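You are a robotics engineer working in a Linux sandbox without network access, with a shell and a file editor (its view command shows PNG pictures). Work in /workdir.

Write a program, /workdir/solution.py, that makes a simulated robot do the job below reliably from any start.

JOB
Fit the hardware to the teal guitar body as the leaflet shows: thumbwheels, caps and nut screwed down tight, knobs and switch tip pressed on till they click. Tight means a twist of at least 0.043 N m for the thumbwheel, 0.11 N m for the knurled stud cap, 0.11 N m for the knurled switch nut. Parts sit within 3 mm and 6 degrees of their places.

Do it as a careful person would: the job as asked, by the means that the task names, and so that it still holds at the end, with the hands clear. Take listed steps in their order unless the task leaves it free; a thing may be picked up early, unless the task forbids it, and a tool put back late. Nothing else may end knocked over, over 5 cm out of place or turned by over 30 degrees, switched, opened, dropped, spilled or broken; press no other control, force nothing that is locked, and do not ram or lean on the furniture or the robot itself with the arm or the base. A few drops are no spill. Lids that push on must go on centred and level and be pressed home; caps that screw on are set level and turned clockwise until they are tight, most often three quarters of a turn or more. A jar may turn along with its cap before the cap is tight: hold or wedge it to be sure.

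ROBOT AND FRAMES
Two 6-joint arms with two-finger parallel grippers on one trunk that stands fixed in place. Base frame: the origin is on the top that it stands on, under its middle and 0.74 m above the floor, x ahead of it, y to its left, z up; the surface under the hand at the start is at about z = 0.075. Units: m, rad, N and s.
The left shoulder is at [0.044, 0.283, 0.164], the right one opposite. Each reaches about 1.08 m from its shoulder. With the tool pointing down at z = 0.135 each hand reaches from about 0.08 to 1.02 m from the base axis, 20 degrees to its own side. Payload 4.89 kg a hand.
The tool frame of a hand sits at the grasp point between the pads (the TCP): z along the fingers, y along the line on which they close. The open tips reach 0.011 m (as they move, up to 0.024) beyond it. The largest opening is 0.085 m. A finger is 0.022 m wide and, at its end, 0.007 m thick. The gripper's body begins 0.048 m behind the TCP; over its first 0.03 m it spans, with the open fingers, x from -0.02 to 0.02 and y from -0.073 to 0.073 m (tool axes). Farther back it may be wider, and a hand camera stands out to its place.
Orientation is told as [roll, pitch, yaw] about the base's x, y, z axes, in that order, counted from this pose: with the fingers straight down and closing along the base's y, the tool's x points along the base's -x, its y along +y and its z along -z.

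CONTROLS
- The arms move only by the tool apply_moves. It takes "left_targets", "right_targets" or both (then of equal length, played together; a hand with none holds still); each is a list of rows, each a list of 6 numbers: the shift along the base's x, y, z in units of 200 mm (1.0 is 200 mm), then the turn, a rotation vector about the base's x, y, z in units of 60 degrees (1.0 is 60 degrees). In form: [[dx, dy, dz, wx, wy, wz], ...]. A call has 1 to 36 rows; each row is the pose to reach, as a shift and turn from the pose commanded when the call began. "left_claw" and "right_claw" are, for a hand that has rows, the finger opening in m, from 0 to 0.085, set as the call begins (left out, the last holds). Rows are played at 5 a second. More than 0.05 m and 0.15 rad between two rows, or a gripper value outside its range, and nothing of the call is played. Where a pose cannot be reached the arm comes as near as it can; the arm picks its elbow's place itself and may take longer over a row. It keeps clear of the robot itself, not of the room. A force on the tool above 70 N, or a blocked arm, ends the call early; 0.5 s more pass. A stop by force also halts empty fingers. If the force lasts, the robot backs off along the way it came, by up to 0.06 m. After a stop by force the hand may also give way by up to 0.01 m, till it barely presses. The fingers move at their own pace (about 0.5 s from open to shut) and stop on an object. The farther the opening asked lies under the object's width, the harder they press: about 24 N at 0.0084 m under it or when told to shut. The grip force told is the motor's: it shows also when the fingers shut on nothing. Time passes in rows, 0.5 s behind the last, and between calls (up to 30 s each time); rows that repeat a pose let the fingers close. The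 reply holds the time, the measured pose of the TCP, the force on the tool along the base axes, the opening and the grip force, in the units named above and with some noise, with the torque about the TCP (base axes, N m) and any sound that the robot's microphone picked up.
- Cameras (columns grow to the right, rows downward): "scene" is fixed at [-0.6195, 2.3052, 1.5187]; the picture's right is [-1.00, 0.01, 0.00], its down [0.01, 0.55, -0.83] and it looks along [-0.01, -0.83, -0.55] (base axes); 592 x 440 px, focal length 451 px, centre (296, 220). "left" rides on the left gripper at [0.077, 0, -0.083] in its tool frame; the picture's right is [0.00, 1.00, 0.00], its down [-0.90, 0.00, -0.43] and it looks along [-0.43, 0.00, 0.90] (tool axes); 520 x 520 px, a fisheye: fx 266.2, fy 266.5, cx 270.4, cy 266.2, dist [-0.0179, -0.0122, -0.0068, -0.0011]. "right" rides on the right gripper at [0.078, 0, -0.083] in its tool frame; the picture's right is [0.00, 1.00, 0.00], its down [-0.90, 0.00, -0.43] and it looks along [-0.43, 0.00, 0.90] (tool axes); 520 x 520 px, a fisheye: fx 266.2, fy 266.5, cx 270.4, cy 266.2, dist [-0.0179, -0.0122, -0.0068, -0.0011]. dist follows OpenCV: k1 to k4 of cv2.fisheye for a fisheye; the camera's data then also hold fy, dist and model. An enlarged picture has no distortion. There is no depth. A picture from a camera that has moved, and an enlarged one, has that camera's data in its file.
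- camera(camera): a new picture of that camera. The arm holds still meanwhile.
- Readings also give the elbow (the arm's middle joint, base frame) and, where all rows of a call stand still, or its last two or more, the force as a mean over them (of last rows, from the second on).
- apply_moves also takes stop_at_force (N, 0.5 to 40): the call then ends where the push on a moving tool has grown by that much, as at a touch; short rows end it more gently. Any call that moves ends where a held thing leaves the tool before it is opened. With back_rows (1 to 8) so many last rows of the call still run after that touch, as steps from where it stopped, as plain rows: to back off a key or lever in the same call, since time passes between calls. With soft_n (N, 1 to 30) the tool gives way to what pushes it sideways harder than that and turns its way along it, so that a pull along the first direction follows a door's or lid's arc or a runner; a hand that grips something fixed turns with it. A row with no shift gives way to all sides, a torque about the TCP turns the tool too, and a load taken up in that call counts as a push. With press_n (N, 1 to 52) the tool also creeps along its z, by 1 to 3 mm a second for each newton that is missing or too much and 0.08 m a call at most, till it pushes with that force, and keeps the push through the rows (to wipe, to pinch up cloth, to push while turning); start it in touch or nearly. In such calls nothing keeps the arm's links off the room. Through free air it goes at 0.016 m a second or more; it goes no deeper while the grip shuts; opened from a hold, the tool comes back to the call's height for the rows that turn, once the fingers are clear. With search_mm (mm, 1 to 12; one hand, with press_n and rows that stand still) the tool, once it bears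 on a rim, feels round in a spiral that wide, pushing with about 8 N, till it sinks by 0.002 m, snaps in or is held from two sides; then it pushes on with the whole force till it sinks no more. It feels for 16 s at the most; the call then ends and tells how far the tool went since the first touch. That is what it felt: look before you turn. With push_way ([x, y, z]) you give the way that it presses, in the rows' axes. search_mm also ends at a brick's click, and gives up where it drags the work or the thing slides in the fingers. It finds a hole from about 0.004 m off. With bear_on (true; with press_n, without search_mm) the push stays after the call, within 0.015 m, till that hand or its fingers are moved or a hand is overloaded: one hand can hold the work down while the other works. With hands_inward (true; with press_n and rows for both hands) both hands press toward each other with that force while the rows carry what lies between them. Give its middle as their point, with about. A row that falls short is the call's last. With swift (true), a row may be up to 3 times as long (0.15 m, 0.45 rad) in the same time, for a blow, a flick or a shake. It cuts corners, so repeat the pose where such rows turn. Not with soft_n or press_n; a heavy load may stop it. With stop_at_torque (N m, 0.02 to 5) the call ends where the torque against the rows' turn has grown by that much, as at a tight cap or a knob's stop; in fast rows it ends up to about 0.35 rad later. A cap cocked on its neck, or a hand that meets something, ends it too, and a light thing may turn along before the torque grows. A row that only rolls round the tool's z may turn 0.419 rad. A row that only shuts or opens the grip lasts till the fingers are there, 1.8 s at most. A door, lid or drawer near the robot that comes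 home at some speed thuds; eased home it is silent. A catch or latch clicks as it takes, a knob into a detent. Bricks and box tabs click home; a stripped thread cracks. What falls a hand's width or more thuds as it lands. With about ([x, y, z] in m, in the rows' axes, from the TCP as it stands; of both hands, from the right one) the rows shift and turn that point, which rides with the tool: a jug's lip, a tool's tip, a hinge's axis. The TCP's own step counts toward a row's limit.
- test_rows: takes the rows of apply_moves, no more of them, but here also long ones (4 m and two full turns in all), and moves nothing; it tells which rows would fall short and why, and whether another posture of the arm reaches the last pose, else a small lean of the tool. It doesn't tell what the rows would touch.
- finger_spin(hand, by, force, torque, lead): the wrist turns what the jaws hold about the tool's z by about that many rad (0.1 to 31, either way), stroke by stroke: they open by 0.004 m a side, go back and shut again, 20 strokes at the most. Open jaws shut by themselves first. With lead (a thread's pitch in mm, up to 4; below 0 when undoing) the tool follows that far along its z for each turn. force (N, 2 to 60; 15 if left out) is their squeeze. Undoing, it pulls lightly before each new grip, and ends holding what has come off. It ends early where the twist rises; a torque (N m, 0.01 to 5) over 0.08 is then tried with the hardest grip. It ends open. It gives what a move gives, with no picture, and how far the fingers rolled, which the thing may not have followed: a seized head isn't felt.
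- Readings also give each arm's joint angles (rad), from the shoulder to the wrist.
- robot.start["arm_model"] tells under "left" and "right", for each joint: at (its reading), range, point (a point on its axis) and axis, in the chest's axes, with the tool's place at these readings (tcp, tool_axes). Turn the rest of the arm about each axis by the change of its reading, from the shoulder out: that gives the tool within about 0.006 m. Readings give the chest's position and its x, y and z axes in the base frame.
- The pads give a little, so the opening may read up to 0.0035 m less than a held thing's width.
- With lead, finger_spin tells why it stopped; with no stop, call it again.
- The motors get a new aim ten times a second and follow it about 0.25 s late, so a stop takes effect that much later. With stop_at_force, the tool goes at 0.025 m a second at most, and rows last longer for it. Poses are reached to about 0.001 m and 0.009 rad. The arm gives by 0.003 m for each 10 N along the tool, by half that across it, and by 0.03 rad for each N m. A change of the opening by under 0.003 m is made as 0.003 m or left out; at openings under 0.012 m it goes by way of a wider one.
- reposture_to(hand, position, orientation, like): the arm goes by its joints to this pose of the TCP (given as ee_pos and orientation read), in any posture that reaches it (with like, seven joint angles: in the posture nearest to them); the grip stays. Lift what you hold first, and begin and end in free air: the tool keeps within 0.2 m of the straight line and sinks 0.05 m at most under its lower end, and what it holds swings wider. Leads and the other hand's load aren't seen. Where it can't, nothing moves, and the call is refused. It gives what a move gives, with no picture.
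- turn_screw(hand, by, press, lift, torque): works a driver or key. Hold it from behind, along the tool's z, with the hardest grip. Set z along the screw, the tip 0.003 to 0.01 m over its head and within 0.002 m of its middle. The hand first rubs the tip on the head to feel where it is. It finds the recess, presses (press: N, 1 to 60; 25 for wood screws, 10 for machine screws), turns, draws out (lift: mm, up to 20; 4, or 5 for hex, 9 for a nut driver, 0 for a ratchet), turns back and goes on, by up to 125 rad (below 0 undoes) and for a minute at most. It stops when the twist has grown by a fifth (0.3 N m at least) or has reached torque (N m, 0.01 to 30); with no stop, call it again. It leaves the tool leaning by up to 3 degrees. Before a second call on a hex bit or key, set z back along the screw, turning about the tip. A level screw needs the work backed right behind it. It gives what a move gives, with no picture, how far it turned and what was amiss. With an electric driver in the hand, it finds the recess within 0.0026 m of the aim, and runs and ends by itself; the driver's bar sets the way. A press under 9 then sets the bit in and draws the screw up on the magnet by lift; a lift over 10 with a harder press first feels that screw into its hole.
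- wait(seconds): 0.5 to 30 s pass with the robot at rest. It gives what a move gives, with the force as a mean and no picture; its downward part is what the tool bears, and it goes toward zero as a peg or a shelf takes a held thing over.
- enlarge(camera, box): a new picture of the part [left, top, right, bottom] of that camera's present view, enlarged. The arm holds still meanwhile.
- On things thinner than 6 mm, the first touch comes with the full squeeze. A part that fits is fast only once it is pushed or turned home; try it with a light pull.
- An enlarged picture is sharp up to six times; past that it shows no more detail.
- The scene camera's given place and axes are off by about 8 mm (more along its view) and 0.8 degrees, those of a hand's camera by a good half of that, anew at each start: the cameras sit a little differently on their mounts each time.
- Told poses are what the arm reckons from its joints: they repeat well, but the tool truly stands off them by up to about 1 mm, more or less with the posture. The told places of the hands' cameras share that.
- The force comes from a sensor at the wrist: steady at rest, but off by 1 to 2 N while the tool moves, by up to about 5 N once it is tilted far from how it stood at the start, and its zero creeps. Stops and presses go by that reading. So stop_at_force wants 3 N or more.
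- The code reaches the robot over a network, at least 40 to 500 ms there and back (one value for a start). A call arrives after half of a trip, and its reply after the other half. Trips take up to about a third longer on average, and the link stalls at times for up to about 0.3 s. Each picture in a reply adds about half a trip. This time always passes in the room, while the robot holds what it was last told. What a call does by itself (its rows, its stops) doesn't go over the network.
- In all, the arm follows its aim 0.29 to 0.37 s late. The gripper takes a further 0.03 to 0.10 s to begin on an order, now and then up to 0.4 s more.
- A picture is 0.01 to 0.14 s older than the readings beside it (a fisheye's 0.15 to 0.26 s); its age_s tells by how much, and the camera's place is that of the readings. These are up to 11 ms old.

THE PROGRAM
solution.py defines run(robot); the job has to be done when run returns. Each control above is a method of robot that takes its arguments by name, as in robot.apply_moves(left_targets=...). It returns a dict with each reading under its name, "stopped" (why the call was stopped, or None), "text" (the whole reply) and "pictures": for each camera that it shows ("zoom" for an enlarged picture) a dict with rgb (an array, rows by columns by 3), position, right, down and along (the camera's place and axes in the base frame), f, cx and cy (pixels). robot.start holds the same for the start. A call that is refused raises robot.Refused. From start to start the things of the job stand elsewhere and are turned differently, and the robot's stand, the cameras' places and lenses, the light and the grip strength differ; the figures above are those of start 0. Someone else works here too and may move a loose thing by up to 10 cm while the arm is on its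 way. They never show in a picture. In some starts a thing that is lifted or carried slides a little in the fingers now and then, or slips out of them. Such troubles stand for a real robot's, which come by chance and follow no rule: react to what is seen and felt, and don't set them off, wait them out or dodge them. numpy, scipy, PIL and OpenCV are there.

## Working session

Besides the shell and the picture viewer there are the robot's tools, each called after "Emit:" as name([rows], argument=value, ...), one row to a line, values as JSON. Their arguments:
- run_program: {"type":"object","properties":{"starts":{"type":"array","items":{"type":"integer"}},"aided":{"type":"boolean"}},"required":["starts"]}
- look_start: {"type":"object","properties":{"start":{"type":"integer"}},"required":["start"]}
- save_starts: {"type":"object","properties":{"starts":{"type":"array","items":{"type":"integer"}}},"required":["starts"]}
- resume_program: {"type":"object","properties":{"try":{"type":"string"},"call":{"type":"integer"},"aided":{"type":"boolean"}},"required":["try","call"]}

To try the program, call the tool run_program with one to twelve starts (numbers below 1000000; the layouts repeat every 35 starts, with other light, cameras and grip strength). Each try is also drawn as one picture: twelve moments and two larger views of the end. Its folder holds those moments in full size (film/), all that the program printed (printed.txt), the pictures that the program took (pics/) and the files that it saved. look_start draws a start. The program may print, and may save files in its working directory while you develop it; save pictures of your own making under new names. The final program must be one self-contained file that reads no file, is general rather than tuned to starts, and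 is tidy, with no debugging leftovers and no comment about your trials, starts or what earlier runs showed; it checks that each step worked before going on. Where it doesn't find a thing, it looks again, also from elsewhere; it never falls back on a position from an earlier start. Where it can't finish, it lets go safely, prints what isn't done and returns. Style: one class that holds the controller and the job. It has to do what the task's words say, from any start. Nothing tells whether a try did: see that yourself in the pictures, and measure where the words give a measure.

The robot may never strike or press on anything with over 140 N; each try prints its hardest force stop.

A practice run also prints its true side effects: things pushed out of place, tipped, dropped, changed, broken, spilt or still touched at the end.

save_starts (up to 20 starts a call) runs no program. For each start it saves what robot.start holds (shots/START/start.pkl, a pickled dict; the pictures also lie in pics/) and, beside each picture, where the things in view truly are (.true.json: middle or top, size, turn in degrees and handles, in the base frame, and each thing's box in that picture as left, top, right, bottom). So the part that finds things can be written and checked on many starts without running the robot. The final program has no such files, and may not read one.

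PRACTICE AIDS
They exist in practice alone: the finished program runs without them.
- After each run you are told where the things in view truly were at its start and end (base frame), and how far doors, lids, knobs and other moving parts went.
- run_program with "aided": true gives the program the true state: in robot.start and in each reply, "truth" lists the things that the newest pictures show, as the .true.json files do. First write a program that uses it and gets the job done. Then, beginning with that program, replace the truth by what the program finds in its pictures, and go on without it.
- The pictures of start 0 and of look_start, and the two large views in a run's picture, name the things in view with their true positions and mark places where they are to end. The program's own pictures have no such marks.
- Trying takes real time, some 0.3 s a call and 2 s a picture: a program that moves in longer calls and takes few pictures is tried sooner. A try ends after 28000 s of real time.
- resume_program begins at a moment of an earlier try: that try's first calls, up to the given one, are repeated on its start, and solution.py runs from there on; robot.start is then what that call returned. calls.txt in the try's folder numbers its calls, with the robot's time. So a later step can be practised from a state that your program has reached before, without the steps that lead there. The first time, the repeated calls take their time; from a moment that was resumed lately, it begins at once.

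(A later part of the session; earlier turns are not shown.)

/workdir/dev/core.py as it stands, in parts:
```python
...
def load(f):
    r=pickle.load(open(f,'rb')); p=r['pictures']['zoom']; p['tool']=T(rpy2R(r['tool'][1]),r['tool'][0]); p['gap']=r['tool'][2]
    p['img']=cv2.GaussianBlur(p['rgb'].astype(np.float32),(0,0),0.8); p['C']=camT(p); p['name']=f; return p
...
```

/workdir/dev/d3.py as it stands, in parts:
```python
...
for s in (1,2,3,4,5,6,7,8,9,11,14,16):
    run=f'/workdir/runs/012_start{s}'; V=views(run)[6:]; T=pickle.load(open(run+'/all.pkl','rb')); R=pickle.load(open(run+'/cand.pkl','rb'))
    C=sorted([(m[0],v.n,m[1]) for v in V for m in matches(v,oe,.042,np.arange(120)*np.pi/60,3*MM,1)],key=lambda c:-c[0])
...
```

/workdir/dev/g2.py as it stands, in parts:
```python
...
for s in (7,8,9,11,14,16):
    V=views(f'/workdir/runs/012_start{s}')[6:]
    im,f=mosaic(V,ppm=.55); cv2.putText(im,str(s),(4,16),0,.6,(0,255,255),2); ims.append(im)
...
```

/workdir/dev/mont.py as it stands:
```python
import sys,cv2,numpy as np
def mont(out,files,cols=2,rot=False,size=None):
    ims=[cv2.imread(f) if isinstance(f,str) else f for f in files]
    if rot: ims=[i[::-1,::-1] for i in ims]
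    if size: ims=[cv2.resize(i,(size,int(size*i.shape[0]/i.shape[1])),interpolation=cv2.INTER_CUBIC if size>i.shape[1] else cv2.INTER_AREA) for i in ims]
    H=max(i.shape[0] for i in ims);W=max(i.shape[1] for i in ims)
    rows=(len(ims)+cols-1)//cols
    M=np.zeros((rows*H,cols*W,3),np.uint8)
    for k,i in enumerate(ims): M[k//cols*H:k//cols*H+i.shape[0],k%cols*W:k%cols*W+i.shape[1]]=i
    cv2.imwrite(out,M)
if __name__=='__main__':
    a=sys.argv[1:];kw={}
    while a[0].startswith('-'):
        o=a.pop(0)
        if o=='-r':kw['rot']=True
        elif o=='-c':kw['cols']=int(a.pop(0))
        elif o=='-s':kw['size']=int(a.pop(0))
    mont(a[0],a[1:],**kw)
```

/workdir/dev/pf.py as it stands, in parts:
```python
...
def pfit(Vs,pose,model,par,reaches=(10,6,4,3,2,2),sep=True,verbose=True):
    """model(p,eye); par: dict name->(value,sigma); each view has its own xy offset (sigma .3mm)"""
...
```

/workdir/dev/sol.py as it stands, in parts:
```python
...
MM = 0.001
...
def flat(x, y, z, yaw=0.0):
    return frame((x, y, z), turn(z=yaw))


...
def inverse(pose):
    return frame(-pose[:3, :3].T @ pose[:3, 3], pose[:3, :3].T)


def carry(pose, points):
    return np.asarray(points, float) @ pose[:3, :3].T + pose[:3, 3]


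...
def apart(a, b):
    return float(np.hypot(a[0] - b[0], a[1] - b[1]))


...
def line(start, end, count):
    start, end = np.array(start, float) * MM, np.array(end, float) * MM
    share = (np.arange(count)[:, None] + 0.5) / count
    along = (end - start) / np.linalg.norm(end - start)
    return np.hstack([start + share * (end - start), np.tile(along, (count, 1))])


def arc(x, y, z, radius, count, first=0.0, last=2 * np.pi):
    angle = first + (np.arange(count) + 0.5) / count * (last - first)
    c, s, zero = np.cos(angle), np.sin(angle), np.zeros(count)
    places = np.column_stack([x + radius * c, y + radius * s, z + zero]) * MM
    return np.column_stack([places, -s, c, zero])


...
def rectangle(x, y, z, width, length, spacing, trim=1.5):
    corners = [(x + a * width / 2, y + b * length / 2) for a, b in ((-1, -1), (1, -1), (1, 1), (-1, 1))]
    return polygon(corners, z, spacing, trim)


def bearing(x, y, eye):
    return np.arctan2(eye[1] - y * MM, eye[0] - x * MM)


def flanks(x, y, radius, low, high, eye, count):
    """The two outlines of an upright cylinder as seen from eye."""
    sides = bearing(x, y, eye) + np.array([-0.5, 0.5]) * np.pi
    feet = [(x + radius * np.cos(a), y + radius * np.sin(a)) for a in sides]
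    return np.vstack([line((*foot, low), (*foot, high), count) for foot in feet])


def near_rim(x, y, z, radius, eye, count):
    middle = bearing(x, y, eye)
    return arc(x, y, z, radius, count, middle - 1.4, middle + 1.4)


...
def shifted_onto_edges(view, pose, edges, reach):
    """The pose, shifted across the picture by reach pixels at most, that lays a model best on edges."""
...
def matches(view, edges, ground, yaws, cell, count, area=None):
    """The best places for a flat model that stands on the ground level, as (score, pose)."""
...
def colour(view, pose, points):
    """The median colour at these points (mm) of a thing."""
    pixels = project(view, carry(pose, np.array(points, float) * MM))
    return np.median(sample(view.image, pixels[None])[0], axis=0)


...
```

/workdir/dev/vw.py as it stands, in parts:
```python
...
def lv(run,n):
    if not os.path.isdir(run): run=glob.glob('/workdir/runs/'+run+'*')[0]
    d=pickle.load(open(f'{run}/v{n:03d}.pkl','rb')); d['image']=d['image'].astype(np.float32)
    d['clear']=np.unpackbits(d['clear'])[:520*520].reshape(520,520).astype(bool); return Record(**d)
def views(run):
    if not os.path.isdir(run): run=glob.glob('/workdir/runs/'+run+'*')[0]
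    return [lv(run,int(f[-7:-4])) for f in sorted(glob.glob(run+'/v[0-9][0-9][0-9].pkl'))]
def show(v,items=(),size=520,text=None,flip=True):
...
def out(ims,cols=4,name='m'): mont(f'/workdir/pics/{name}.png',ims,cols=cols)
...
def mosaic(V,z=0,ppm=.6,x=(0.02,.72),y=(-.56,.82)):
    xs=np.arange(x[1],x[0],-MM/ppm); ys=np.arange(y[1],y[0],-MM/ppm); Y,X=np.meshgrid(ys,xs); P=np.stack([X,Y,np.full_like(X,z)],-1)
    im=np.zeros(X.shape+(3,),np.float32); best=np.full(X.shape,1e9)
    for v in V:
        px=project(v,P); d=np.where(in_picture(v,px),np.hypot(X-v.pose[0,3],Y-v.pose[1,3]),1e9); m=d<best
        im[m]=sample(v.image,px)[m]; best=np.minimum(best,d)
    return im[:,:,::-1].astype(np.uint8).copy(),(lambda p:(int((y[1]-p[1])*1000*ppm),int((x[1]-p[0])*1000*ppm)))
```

View /workdir/pics/m.png

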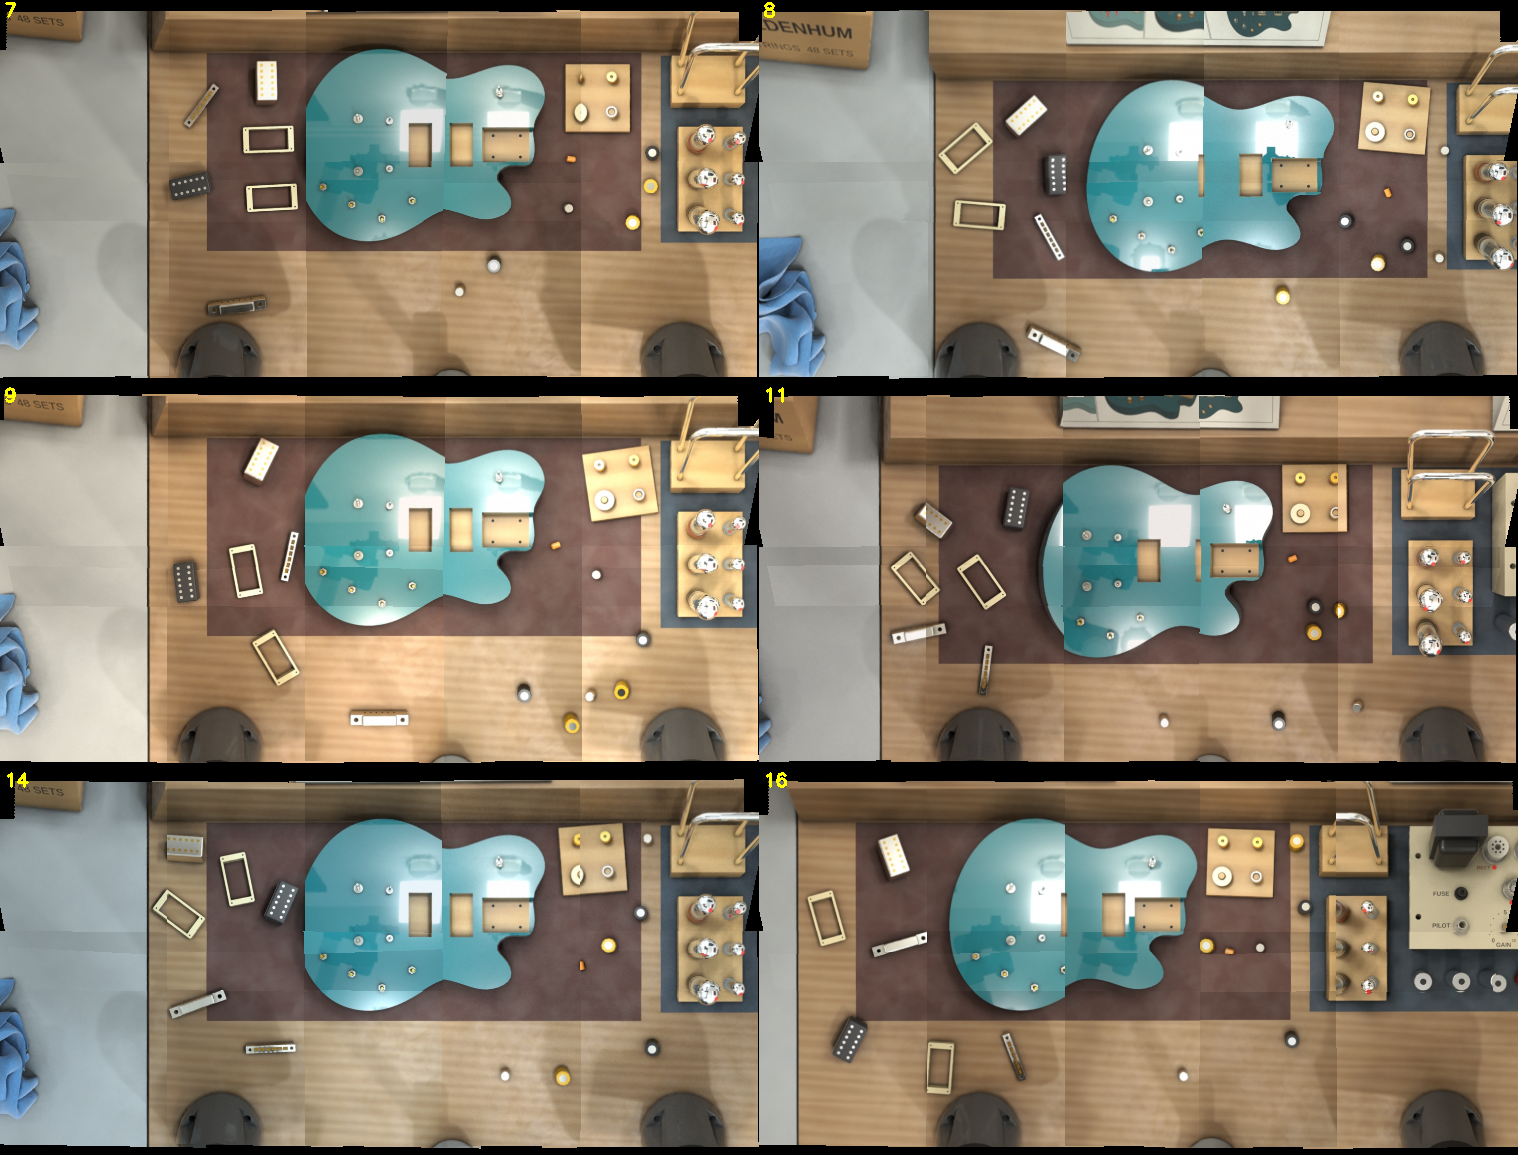

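```bash
cd /workdir/dev; python3 - <<'E'
import json,glob,numpy as np,pickle
seen={}
for s in range(20):
    for f in glob.glob(f'/workdir/shots/{s}/pics/*.true.json'):
        d=json.load(open(f))
        for t in (d if isinstance(d,list) else d.get('things',[])):
            seen.setdefault(t['name'],(s,t))
for f in glob.glob('/workdir/runs/012_start*/v0*.pkl'):
    for t in pickle.load(open(f,'rb'))['truth'] or []: seen.setdefault(t['name'],(f[22:30],t))
for k,(s,t) in seen.items(): print(s,{a:b for a,b in t.items() if a!='box'})
E
cat pf.py
cat > g3.py <<'E'
from vw import *
out([show(lv('011',n),size=480) for n in (45,48,50)]+[show(lv('009',n),size=480) for n in (31,32)],3)
E
python3 g3.py
```

```text
0 {'name': 'black pickup', 'centre': [0.215, 0.44, 0.013], 'size': [0.036, 0.068, 0.025], 'yaw': 68.0, 'tilt': 0, 'foot_top_z': [0.0, 0.025]}
0 {'name': 'pickup ring', 'centre': [0.477, 0.458, 0.004], 'size': [0.046, 0.09, 0.008], 'yaw': 74.0, 'tilt': 0, 'foot_top_z': [0.0, 0.008]}
0 {'name': 'silver pickup', 'centre': [0.589, 0.342, 0.013], 'size': [0.036, 0.068, 0.025], 'yaw': 129.0, 'tilt': 0, 'foot_top_z': [0.0, 0.025]}
0 {'name': 'saddle bridge', 'centre': [0.235, 0.267, 0.007], 'size': [0.013, 0.088, 0.013], 'yaw': -88.0, 'tilt': 0, 'foot_top_z': [0.0, 0.013]}
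0 {'name': 'tailpiece', 'centre': [0.151, 0.082, 0.008], 'size': [0.018, 0.102, 0.015], 'yaw': 93.0, 'tilt': 0, 'foot_top_z': [0.0, 0.015]}
0 {'name': 'round switch plate', 'centre': [0.511, -0.26, 0.018], 'size': [0.034, 0.034, 0.002], 'yaw': -105.0, 'tilt': 0, 'foot_top_z': [0.017, 0.019]}
0 {'name': 'thumbwheel', 'centre': [0.569, -0.276, 0.02], 'size': [0.018, 0.018, 0.005], 'yaw': -105.0, 'tilt': 0, 'foot_top_z': [0.017, 0.022]}
0 {'name': 'knurled stud cap', 'centre': [0.4, -0.269, 0.006], 'size': [0.016, 0.016, 0.012], 'yaw': 9.0, 'tilt': 0, 'foot_top_z': [0.0, 0.012]}
0 {'name': 'knurled switch nut', 'centre': [0.495, -0.318, 0.02], 'size': [0.019, 0.019, 0.006], 'yaw': -105.0, 'tilt': 0, 'foot_top_z': [0.017, 0.023]}
0 {'name': 'switch tip', 'centre': [0.158, -0.152, 0.005], 'size': [0.01, 0.01, 0.015], 'yaw': 130.0, 'tilt': 90, 'foot_top_z': [0.0, 0.01]}
0 {'name': 'gold control knob', 'centre': [0.38, -0.222, 0.008], 'size': [0.025, 0.025, 0.016], 'yaw': -37.0, 'tilt': 0, 'foot_top_z': [0.0, 0.016]}
0 {'name': 'black control knob', 'centre': [0.269, -0.239, 0.008], 'size': [0.025, 0.025, 0.016], 'yaw': 102.0, 'tilt': 0, 'foot_top_z': [0.0, 0.016]}
9 {'name': 'guard rail', 'centre': [0.589, -0.46, 0.074], 'size': [0.008, 0.105, 0.14], 'yaw': 0.0, 'tilt': 0, 'foot_top_z': [0.004, 0.144]}
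9 {'name': 'peg board', 'centre': [0.539, -0.308, 0.011], 'size': [0.12, 0.12, 0.021], 'yaw': -82.0, 'tilt': 0, 'foot_top_z': [0.0, 0.021]}
15 {'name': 'guitar body leaflet', 'centre': [0.623, 0.151, 0.208], 'size': [0.42, 0.193, 0.265], 'yaw': -90.0, 'tilt': 0, 'foot_top_z': [0.075, 0.34]}
t9/v011. {'name': 'power valve', 'centre': [0.395, -0.439, 0.058], 'size': [0.033, 0.033, 0.1], 'yaw': -130.0, 'tilt': 0, 'foot_top_z': [0.008, 0.108]}
t9/v011. {'name': 'rectifier valve', 'centre': [0.455, -0.439, 0.051], 'size': [0.033, 0.033, 0.086], 'yaw': -65.0, 'tilt': 0, 'foot_top_z': [0.008, 0.094]}
t9/v016. {'name': 'teal guitar body', 'centre': [0.45, 0.051, 0.032], 'size': [0.428, 0.309, 0.064], 'yaw': -90.0, 'tilt': 0, 'foot_top_z': [0.0, 0.064]}
import sys; sys.path.insert(0,'/workdir/dev')
from vw import *
from scipy.optimize import least_squares
def pfit(Vs,pose,model,par,reaches=(10,6,4,3,2,2),sep=True,verbose=True):
    """model(p,eye); par: dict name->(value,sigma); each view has its own xy offset (sigma .3mm)"""
    names=list(par); p0=np.array([par[n][0] for n in names],float); sg=np.array([par[n][1] for n in names],float)
    x=np.zeros(len(names)+3+2*len(Vs))
    def un(x,i):
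        p=Record(**dict(zip(names,p0+x[:len(names)]*sg))); g=x[len(names):]
        return p,pose@flat((g[0]*3+g[3+2*i]*.1)*MM,(g[1]*3+g[4+2*i]*.1)*MM,0,g[2]*0.05)
    for reach in reaches:
        cor=[]
        for i,v in enumerate(Vs):
            p,P=un(x,i); e=model(p,carry(inverse(P),v.pose[:3,3])); px,nm=trace(v,P,e); off,st=nearest_edges(v,px,nm,reach)
            cor.append((px+off[:,None]*nm,nm,np.where(st>3,st/(st+8),0)*in_picture(v,px)))
        def res(x):
            o=[]
            for i,v in enumerate(Vs):
                p,P=un(x,i); e=model(p,carry(inverse(P),v.pose[:3,3])); t,nm,w=cor[i]
                o.append(((project(v,carry(P,e[:,:3]))-t)*nm).sum(1)*np.sqrt(w))
            return np.concatenate(o+[x*0.5])
        s=least_squares(res,x,loss='cauchy',f_scale=max(.7,reach/4)); x=s.x
    p,P=un(x,0)
    if verbose: print({k:round(float(v),2) for k,v in p.__dict__.items()},P[:2,3]*1000,np.degrees(heading(P)).round(1),'off',(x[len(names)+3:]*.1),'inl',(np.abs(s.fun)<1).mean().round(2))
    return [show(v,[(un(x,i)[1],lambda e,i=i:model(un(x,i)[0],e))],size=380) for i,v in enumerate(Vs)]
```

View /workdir/pics/m.png

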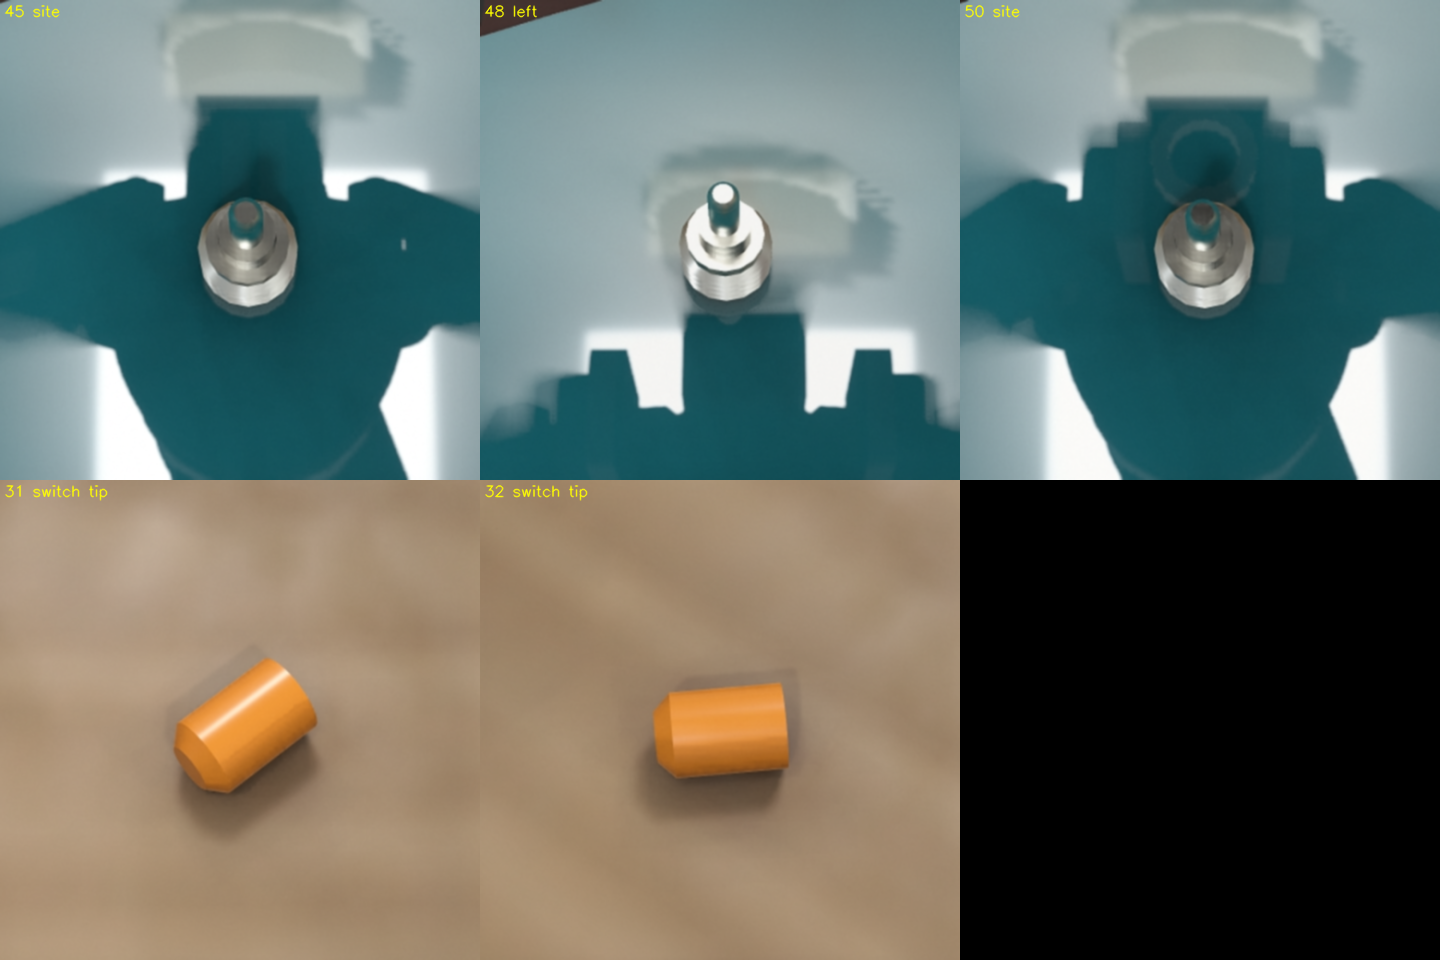

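```bash
cd /workdir/dev; grep -n "site\|switch" ../runs/011_start0/log.txt | tail -8; cat > g4.py <<'E'
from pf import *
Vs=[lv('011',n) for n in (45,48,50)]
def m(p,eye):
    b=bearing(0,0,eye)
    return np.vstack([near_rim(0,0,0,p.R,eye,14),flanks(0,0,p.R,1,p.a-1,eye,4),near_rim(0,0,p.b,p.r,eye,16),arc(0,0,p.b,p.r,6,b+1.5,b+2.3),arc(0,0,p.b,p.r,6,b-2.3,b-1.5),flanks(0,0,p.l,14,20,eye,6),arc(0,0,21.8,p.t,10)])
body=flat(.45,.0665,.042,-np.pi/2)
P=body@flat(.1562,.0821,0)
e=lambda eye:m(Record(R=5.8,a=8,b=9.5,r=4.8,l=1.9,t=1.2),eye)
for v in Vs: print(shifted_onto_edges(v,P,e(carry(inverse(P),v.pose[:3,3])),40)[:3,3]*1000)
P=shifted_onto_edges(Vs[0],P,e(carry(inverse(P),Vs[0].pose[:3,3])),40); P[2,3]=.042
ims=pfit(Vs,P,m,dict(R=(5.8,.3),a=(8,.01),b=(9.5,1),r=(4.8,.3),l=(1.9,.2),t=(1.2,.3)))
def rim(y,r,n,a0,a1):
    e=arc(0,0,0,r,n,a0,a1); return np.column_stack([e[:,0],e[:,1]*0+y*MM,e[:,1]+5*MM,e[:,3],e[:,4]*0,e[:,4]])
def t(p,eye):
    a=np.arctan2(eye[2]-5*MM,eye[0]); o=[]
    for s in(-1,1):
        b=a+s*np.pi/2; x,z=np.cos(b),np.sin(b)
        o+=[line((p.R*x,-7,5+p.R*z),(p.R*x,p.c-.5,5+p.R*z),10),line((p.R*x,p.c,5+p.R*z),(p.r*x,p.h,5+p.r*z),4)]
    return np.vstack(o+[rim(-7.5,p.R,12,a-1.4,a+1.4),rim(p.c,p.R,12,a-1.4,a+1.4),rim(p.h,p.r,10,a-1.4,a+1.4)])
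Vs=[lv('009',n) for n in (31,32)]
M=pickle.load(open('mount0.pkl','rb'))
print(Vs[0].truth if hasattr(Vs[0],'truth') else '', [v.hand for v in Vs])
for yaw in np.radians([40,220]):
    P=flat(.158,-.152,0,yaw)
    ims+=pfit(Vs,P,t,dict(R=(5,.2),c=(5,.5),r=(3,.5),h=(7.5,.2)),reaches=(20,14,10,6,4,3,2))
out(ims,4)
E
python3 g4.py
```

```text
84:  fit 37 site [489.66 165.44  41.57] r[ -0.    0.  -89.7] q0.67
102:  fit 44 switch plate [ 511.12 -259.89   17.56] r[ 0. -0. -0.] q0.89
107:  fit 45 site [531.77 -90.06  41.76] r[ -0.    0.  -89.7] q0.44
108:  fit 46 held switch plate [560.77 -89.54 104.65] r[-0.1  0.2 -0. ] q0.14
115:  fit 49 switch nut [ 495.22 -318.76   17.43] r[ 0. -0. -0.] q0.12
120:  fit 50 site [531.82 -89.99  41.69] r[ -0.    0.  -89.7] q0.19
121:  fit 51 held switch nut [562.56 -89.71 106.35] r[-0.2 -0.6  0. ] q0.29
144:  fit 59 site [358.19  78.54  41.95] r[ -0.    0.  -89.7] q0.65
[531.5  -89.92  41.71]
[531.99 -90.29  41.95]
[531.6  -90.14  41.76]
{'R': 6.03, 'a': 8.0, 'b': 8.45, 'r': 5.03, 'l': 1.95, 't': 1.26} [531.82 -89.85] -90.0 off [-0.3  -0.05  0.09  0.52 -0.01  0.01] inl 0.98
 ['right', 'right']
{'R': 4.99, 'c': 5.42, 'r': 3.01, 'h': 7.41} [ 156.55 -152.07] 39.6 off [ 0.07  0.42 -0.08 -0.05] inl 0.99
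{'R': 4.98, 'c': 7.35, 'r': 4.93, 'h': 7.37} [ 156.66 -152.2 ] -140.6 off [-0.07 -0.39  0.08  0.05] inl 0.91
```

View /workdir/pics/m.png

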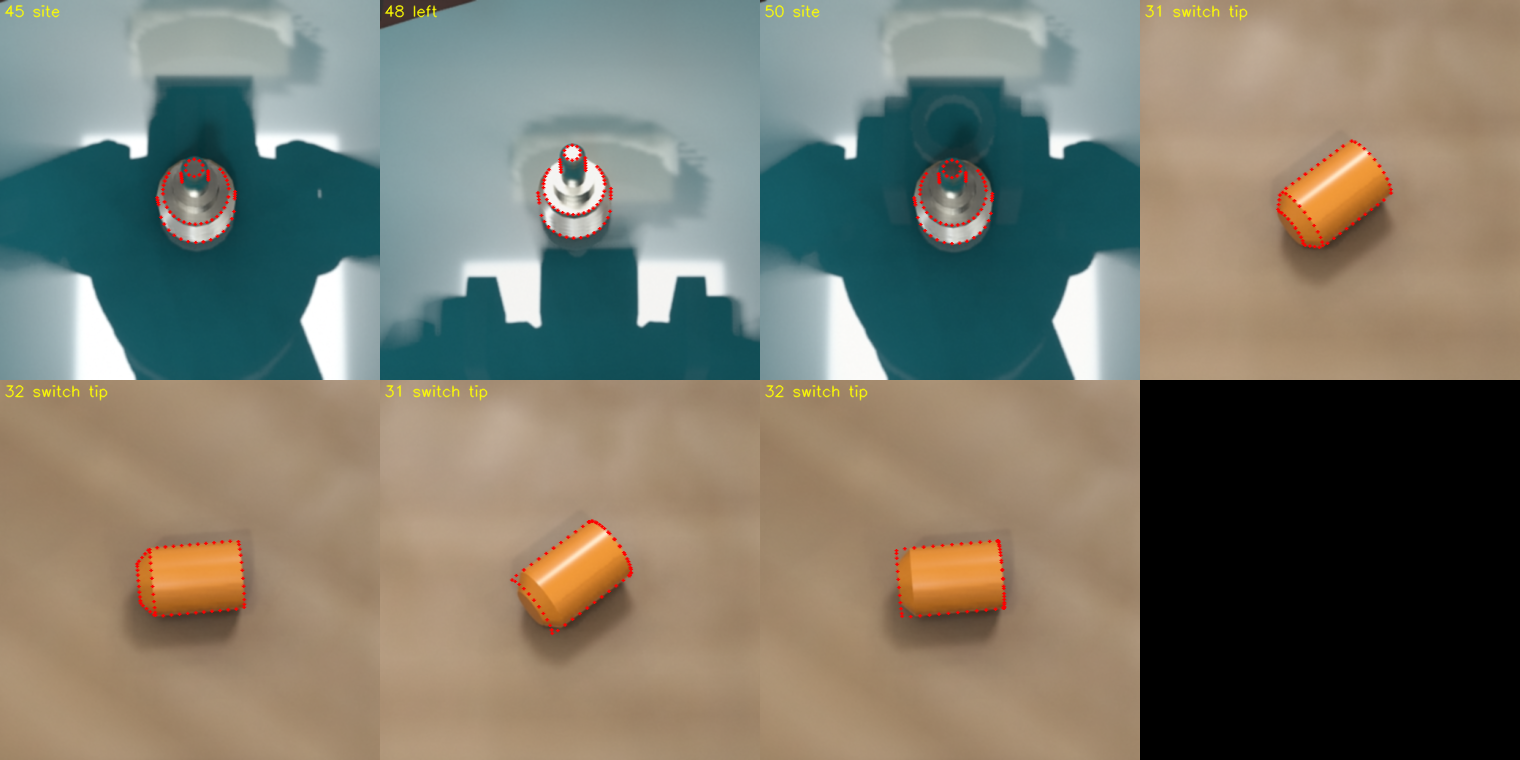

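```bash
cd /workdir/dev
python3 - <<'E'
import cv2,numpy as np,json,glob
from mont import mont
ims=[]
for s in range(20):
    best=None
    for h in ('left','right'):
        f=glob.glob(f'/workdir/shots/{s}/pics/*{h}.png')[0]; c=json.load(open(f[:-4]+'.json')); im=cv2.imread(f)
        R=np.column_stack([c['right'],c['down'],c['along']]); p=np.array(c['position'])
        T=[t for g in glob.glob(f'/workdir/shots/{s}/pics/*.true.json') for t in (lambda d:d if isinstance(d,list) else d['things'])(json.load(open(g)))]
        if h=='left': ims.append(cv2.putText(cv2.resize(im[::-1,::-1][0:260,60:500].copy(),None,fx=.9,fy=.9),str(s),(4,20),0,.7,(0,0,255),2))
mont('/workdir/pics/m.png',ims,cols=4)
E
```

```text
(no output)
```

View /workdir/pics/m.png

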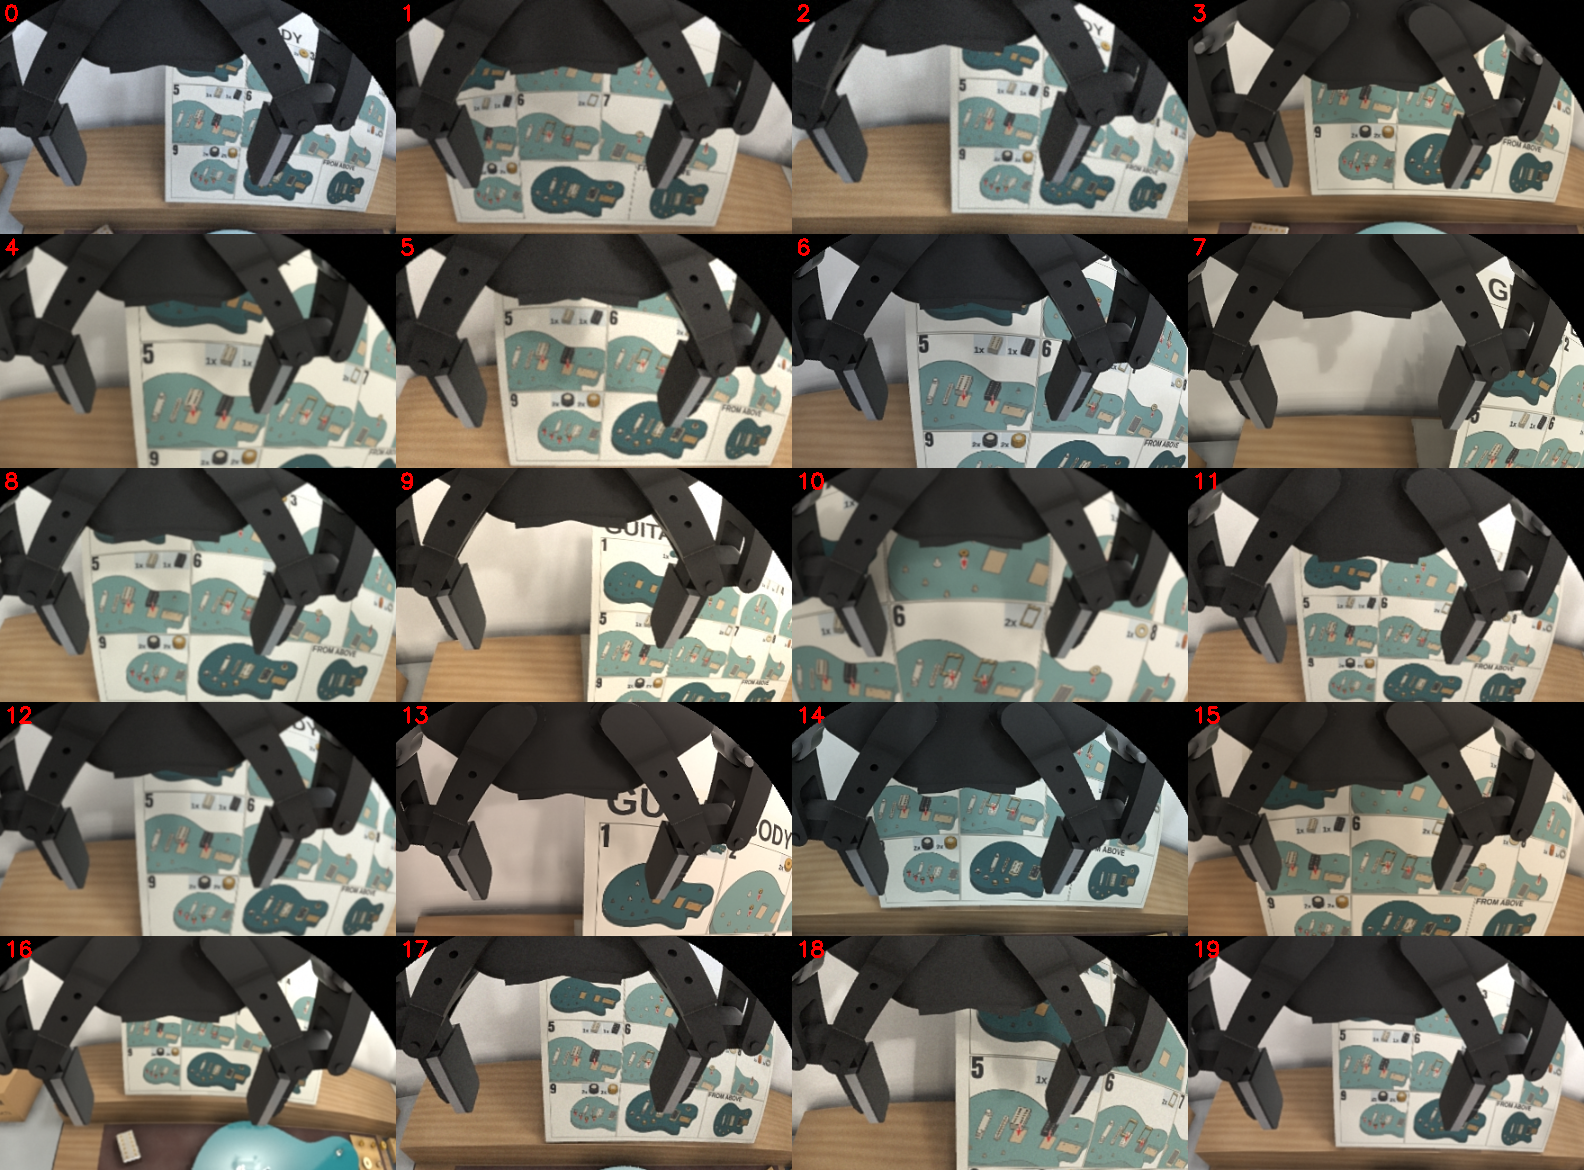

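```bash
cd /workdir/dev; python3 - <<'E'
import cv2,numpy as np,json,glob
from mont import mont
ims=[]
for s,(x,y) in {1:(575,197),5:(660,430),8:(250,672),12:(265,900),14:(1020,865),17:(665,1108),3:(1440,160),19:(1478,1115)}.items():
    m=cv2.imread('/workdir/pics/m.png'); ims.append(cv2.putText(cv2.resize(m[y-35:y+35,x-60:x+60],None,fx=3,fy=3,interpolation=cv2.INTER_CUBIC),str(s),(4,20),0,.7,(0,0,255),2))
mont('/workdir/pics/m2.png',ims,cols=4)
E
cat > g5.py <<'E'
from vw import *
import time
for s in (1,2,3,4,5,6,7,8,9,11,14):
    run=f'/workdir/runs/012_start{s}'; V=views(run)[6:]; T=pickle.load(open(run+'/all.pkl','rb'))
    im,pix=mosaic(V,ppm=.25); im=im.astype(float)+1; br=im[...,0]/im[...,2]
    by={5:.016,6:.016,8:.016,11:.166}.get(s,.066); bx={5:.4,6:.4,8:.4,11:.4}.get(s,.45)
    def at(x,y): c,r=pix((x,y)); return np.median(br[r-2:r+3,c-1:c+2])
    o='%d wood %.2f maroon %.2f kit %.2f %.2f %.2f p25 %.2f'%(s,at(bx-.25,by-.2),at(bx-.17,by-.13),at(bx-.1,by-.462),at(bx,by-.462),at(bx+.1,by-.462),np.percentile(br[im.sum(2)>10],25))
    t0=time.time()
    B=sorted([(m[0],m[1]) for v in V for m in matches(v,rectangle(0,0,5,120,120,4),0,np.arange(30)*np.pi/60,1.5*MM,2)],key=lambda c:-c[0])
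    P=np.mean([t['centre'] for t in T if t['centre'][2]>.015 and t['size'][2]<.007],0)
    o+=' board '+' '.join('%.2f%s'%(b[0],'*' if apart(b[1][:2,3],P)<.004 else '') for b in B[:4])
    tip=[t for t in T if t['name']=='switch tip'][0]['centre']
    C=sorted([(m[0],m[1],v) for v in V for m in matches(v,rectangle(0,0,5,10.5,15,1.2,1.5),0,np.arange(15)*np.pi/15,.7*MM,4)],key=lambda c:-c[0])
    def ch(c):
        a=colour(c[2],c[1],[(x,y,7) for x in(-2.5,0,2.5) for y in(-5,-2,2,5)]); return a
    o+=' tip '+' '.join('%.2f%s'%(c[0],'*' if apart(c[1][:2,3],tip)<.004 else '') for c in C[:5])
    o+=' | '+' '.join('%.2f%s%s'%(c[0],'*' if apart(c[1][:2,3],tip)<.004 else '',ch(c).astype(int).tolist()) for c in [c for c in C if ch(c)[0]-ch(c)[2]>80][:3])
    print(o.replace(', ',','),'%.1fs'%(time.time()-t0))
E
python3 g5.py
```

```text
1 wood 0.68 maroon 0.72 kit 1.14 1.15 0.98 p25 0.61 board 0.91* 0.57 0.57 0.55* tip 0.83* 0.79* 0.71 0.66 0.65 | 0.83*[238,148,55] 0.79*[228,143,60] 0.66[166,133,85] 1.9s
2 wood 0.77 maroon 0.80 kit 1.27 1.27 1.13 p25 0.68 board 0.94* 0.62 0.61* 0.56 tip 0.78 0.72* 0.72 0.66 0.66 | 0.72*[249,190,124] 0.51[253,213,96] 0.49[213,178,131] 1.8s
3 wood 0.68 maroon 0.65 kit 1.04 1.06 0.98 p25 0.57 board 0.89* 0.58 0.52 0.52 tip 0.79* 0.71 0.71 0.68 0.67 | 0.79*[201,126,67] 0.65[154,116,71] 0.60[174,137,88] 1.9s
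4 wood 0.67 maroon 0.72 kit 1.16 1.16 1.12 p25 0.61 board 0.92* 0.60 0.54 0.52* tip 0.82* 0.75* 0.68 0.67 0.67 | 0.82*[238,150,69] 0.75*[251,177,88] 0.67[189,152,97] 1.8s
5 wood 0.61 maroon 0.69 kit 1.09 1.11 1.11 p25 0.59 board 0.93* 0.60 0.46 0.46 tip 0.87* 0.87* 0.74 0.69 0.68 | 0.87*[247,166,83] 0.87*[251,179,99] 0.63[213,174,132] 2.1s
6 wood 0.67 maroon 0.76 kit 1.21 1.23 1.24 p25 0.66 board 0.90* 0.56 0.50 0.48 tip 0.85* 0.84* 0.83* 0.75 0.72 | 0.85*[247,162,75] 0.84*[243,158,71] 0.83*[226,144,70] 2.2s
7 wood 0.65 maroon 0.68 kit 1.09 1.10 1.05 p25 0.59 board 0.97* 0.64* 0.59 0.58 tip 0.88* 0.81* 0.70 0.68 0.65 | 0.88*[248,172,88] 0.81*[252,183,98] 0.68[218,173,107] 2.3s
8 wood 0.67 maroon 0.78 kit 1.21 1.23 1.22 p25 0.65 board 0.92* 0.60 0.49 0.47 tip 0.88* 0.88* 0.80 0.72 0.68 | 0.88*[250,180,88] 0.88*[252,188,98] 2.2s
9 wood 0.70 maroon 0.72 kit 1.15 1.17 0.99 p25 0.60 board 0.95* 0.60 0.57 0.55 tip 0.85* 0.73 0.68 0.68 0.67 | 0.85*[254,205,115] 0.66[253,217,148] 0.65[236,193,126] 2.2s
11 wood 0.62 maroon 0.67 kit 0.65 0.65 0.66 p25 0.60 board 0.97* 0.62 0.58 0.55* tip 0.88* 0.86* 0.72 0.66 0.64 | 0.88*[237,148,68] 0.86*[249,158,74] 0.63[209,170,116] 2.3s
14 wood 0.76 maroon 0.80 kit 1.28 1.28 1.11 p25 0.69 board 0.93* 0.69* 0.61 0.58 tip 0.87* 0.87* 0.86* 0.86* 0.75 | 0.87*[251,172,84] 0.87*[253,174,84] 0.86*[244,173,85] 2.2s
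```

View /workdir/pics/m2.png

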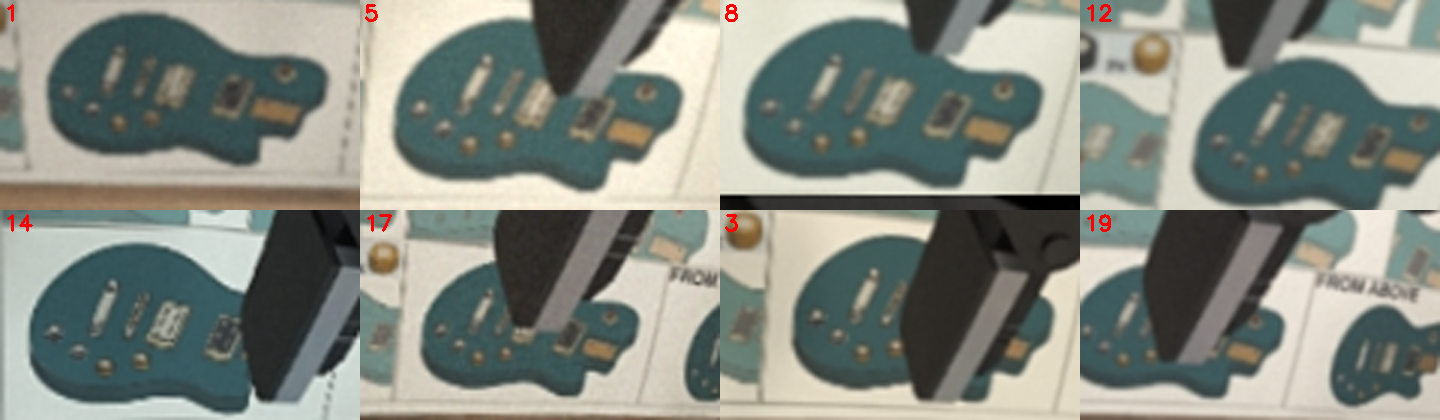

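```bash
cd /workdir/dev
python3 - <<'E'
from vw import *
V=views('011')
out([show(v,size=260) for v in V if v.n>=8 and v.n<=64 and (v.tag.startswith('held') or v.tag in('site','left'))][:42],7)
E
grep -n "spin\|lower\|foot" ../runs/011_start0/log.txt | cut -c1-330 | sed -n '5,16p'
```

```text
34:lower t515 [448.6 117.   94.2] [0.001, 0.006, 0.016] F [0.1, 0.0, 0.0] T [0.01, 0.02, 0.01] gap 0.0 19.0 | left joints allow a turn about the tool's z of: [3.316, -2.618]
35:  foot [-0.43 -0.09  7.28]
38:lower t530 [588.4 343.   50.1] [0.0, 0.003, 0.679] F [-1.3, -0.3, 1.2] T [0.03, -0.07, -0.05] gap 52.0 0.0 | left joints allow a turn about the tool's z of: [3.491, -2.443] stopped in row 9 (left hand): the force on the tool changed by as much as was asked; the commanded pose now lies on the row's line, as far along as the to
47:lower t548 [449.   65.7  75.1] [0.002, -0.002, 0.038] F [-0.2, -0.9, 0.0] T [0.14, -0.02, 0.0] gap 0.0 19.7 | left joints allow a turn about the tool's z of: [3.491, -2.443]
48:  foot [ -0.07  -0.2  -17.57]
51:lower t563 [437.5 347.2  23.8] [0.002, -0.002, -0.876] F [0.9, -0.6, 0.2] T [0.1, 0.11, 0.01] gap 62.4 0.1 | left joints allow a turn about the tool's z of: [1.92, -4.014]
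60:lower t581 [449.4  65.7  65.7] [0.003, -0.002, 0.011] F [0.3, -0.5, 0.8] T [0.09, 0.03, 0.0] gap 46.0 23.9 | left joints allow a turn about the tool's z of: [3.491, -2.443] stopped in row 23 (left hand): the force on the tool changed by as much as was asked; the commanded pose now lies on the row's line, as far along as the t
61:  foot [ 0.06 -0.31 -0.75]
64:lower t602 [ 399.5 -269.1   29.9] [0.002, 0.0, -0.003] F [-0.5, 0.8, 0.2] T [-0.12, -0.06, 0.01] gap 32.8 0.1 | right joints allow a turn about the tool's z of: [2.967, -2.967]
73:lower t618 [407.5 165.3  89.3] [0.002, 0.002, -0.005] F [-0.1, -0.1, 0.5] T [0.0, -0.1, 0.01] gap 15.6 23.7 | right joints allow a turn about the tool's z of: [2.094, -3.84] stopped in row 9 (right hand): the force on the tool changed by as much as was asked; the commanded pose now lies on the row's line, as far along as the 
74:  foot [ 0.14 -0.13 17.51]
75:spin t669 [407.7 165.1  86.3] [0.007, -0.006, 0.0] F [-0.8, 0.6, 0.2] T [-0.09, -0.1, 0.0] gap 24.8 0.1 | fingers rolled: 12.566 strokes: 6
```

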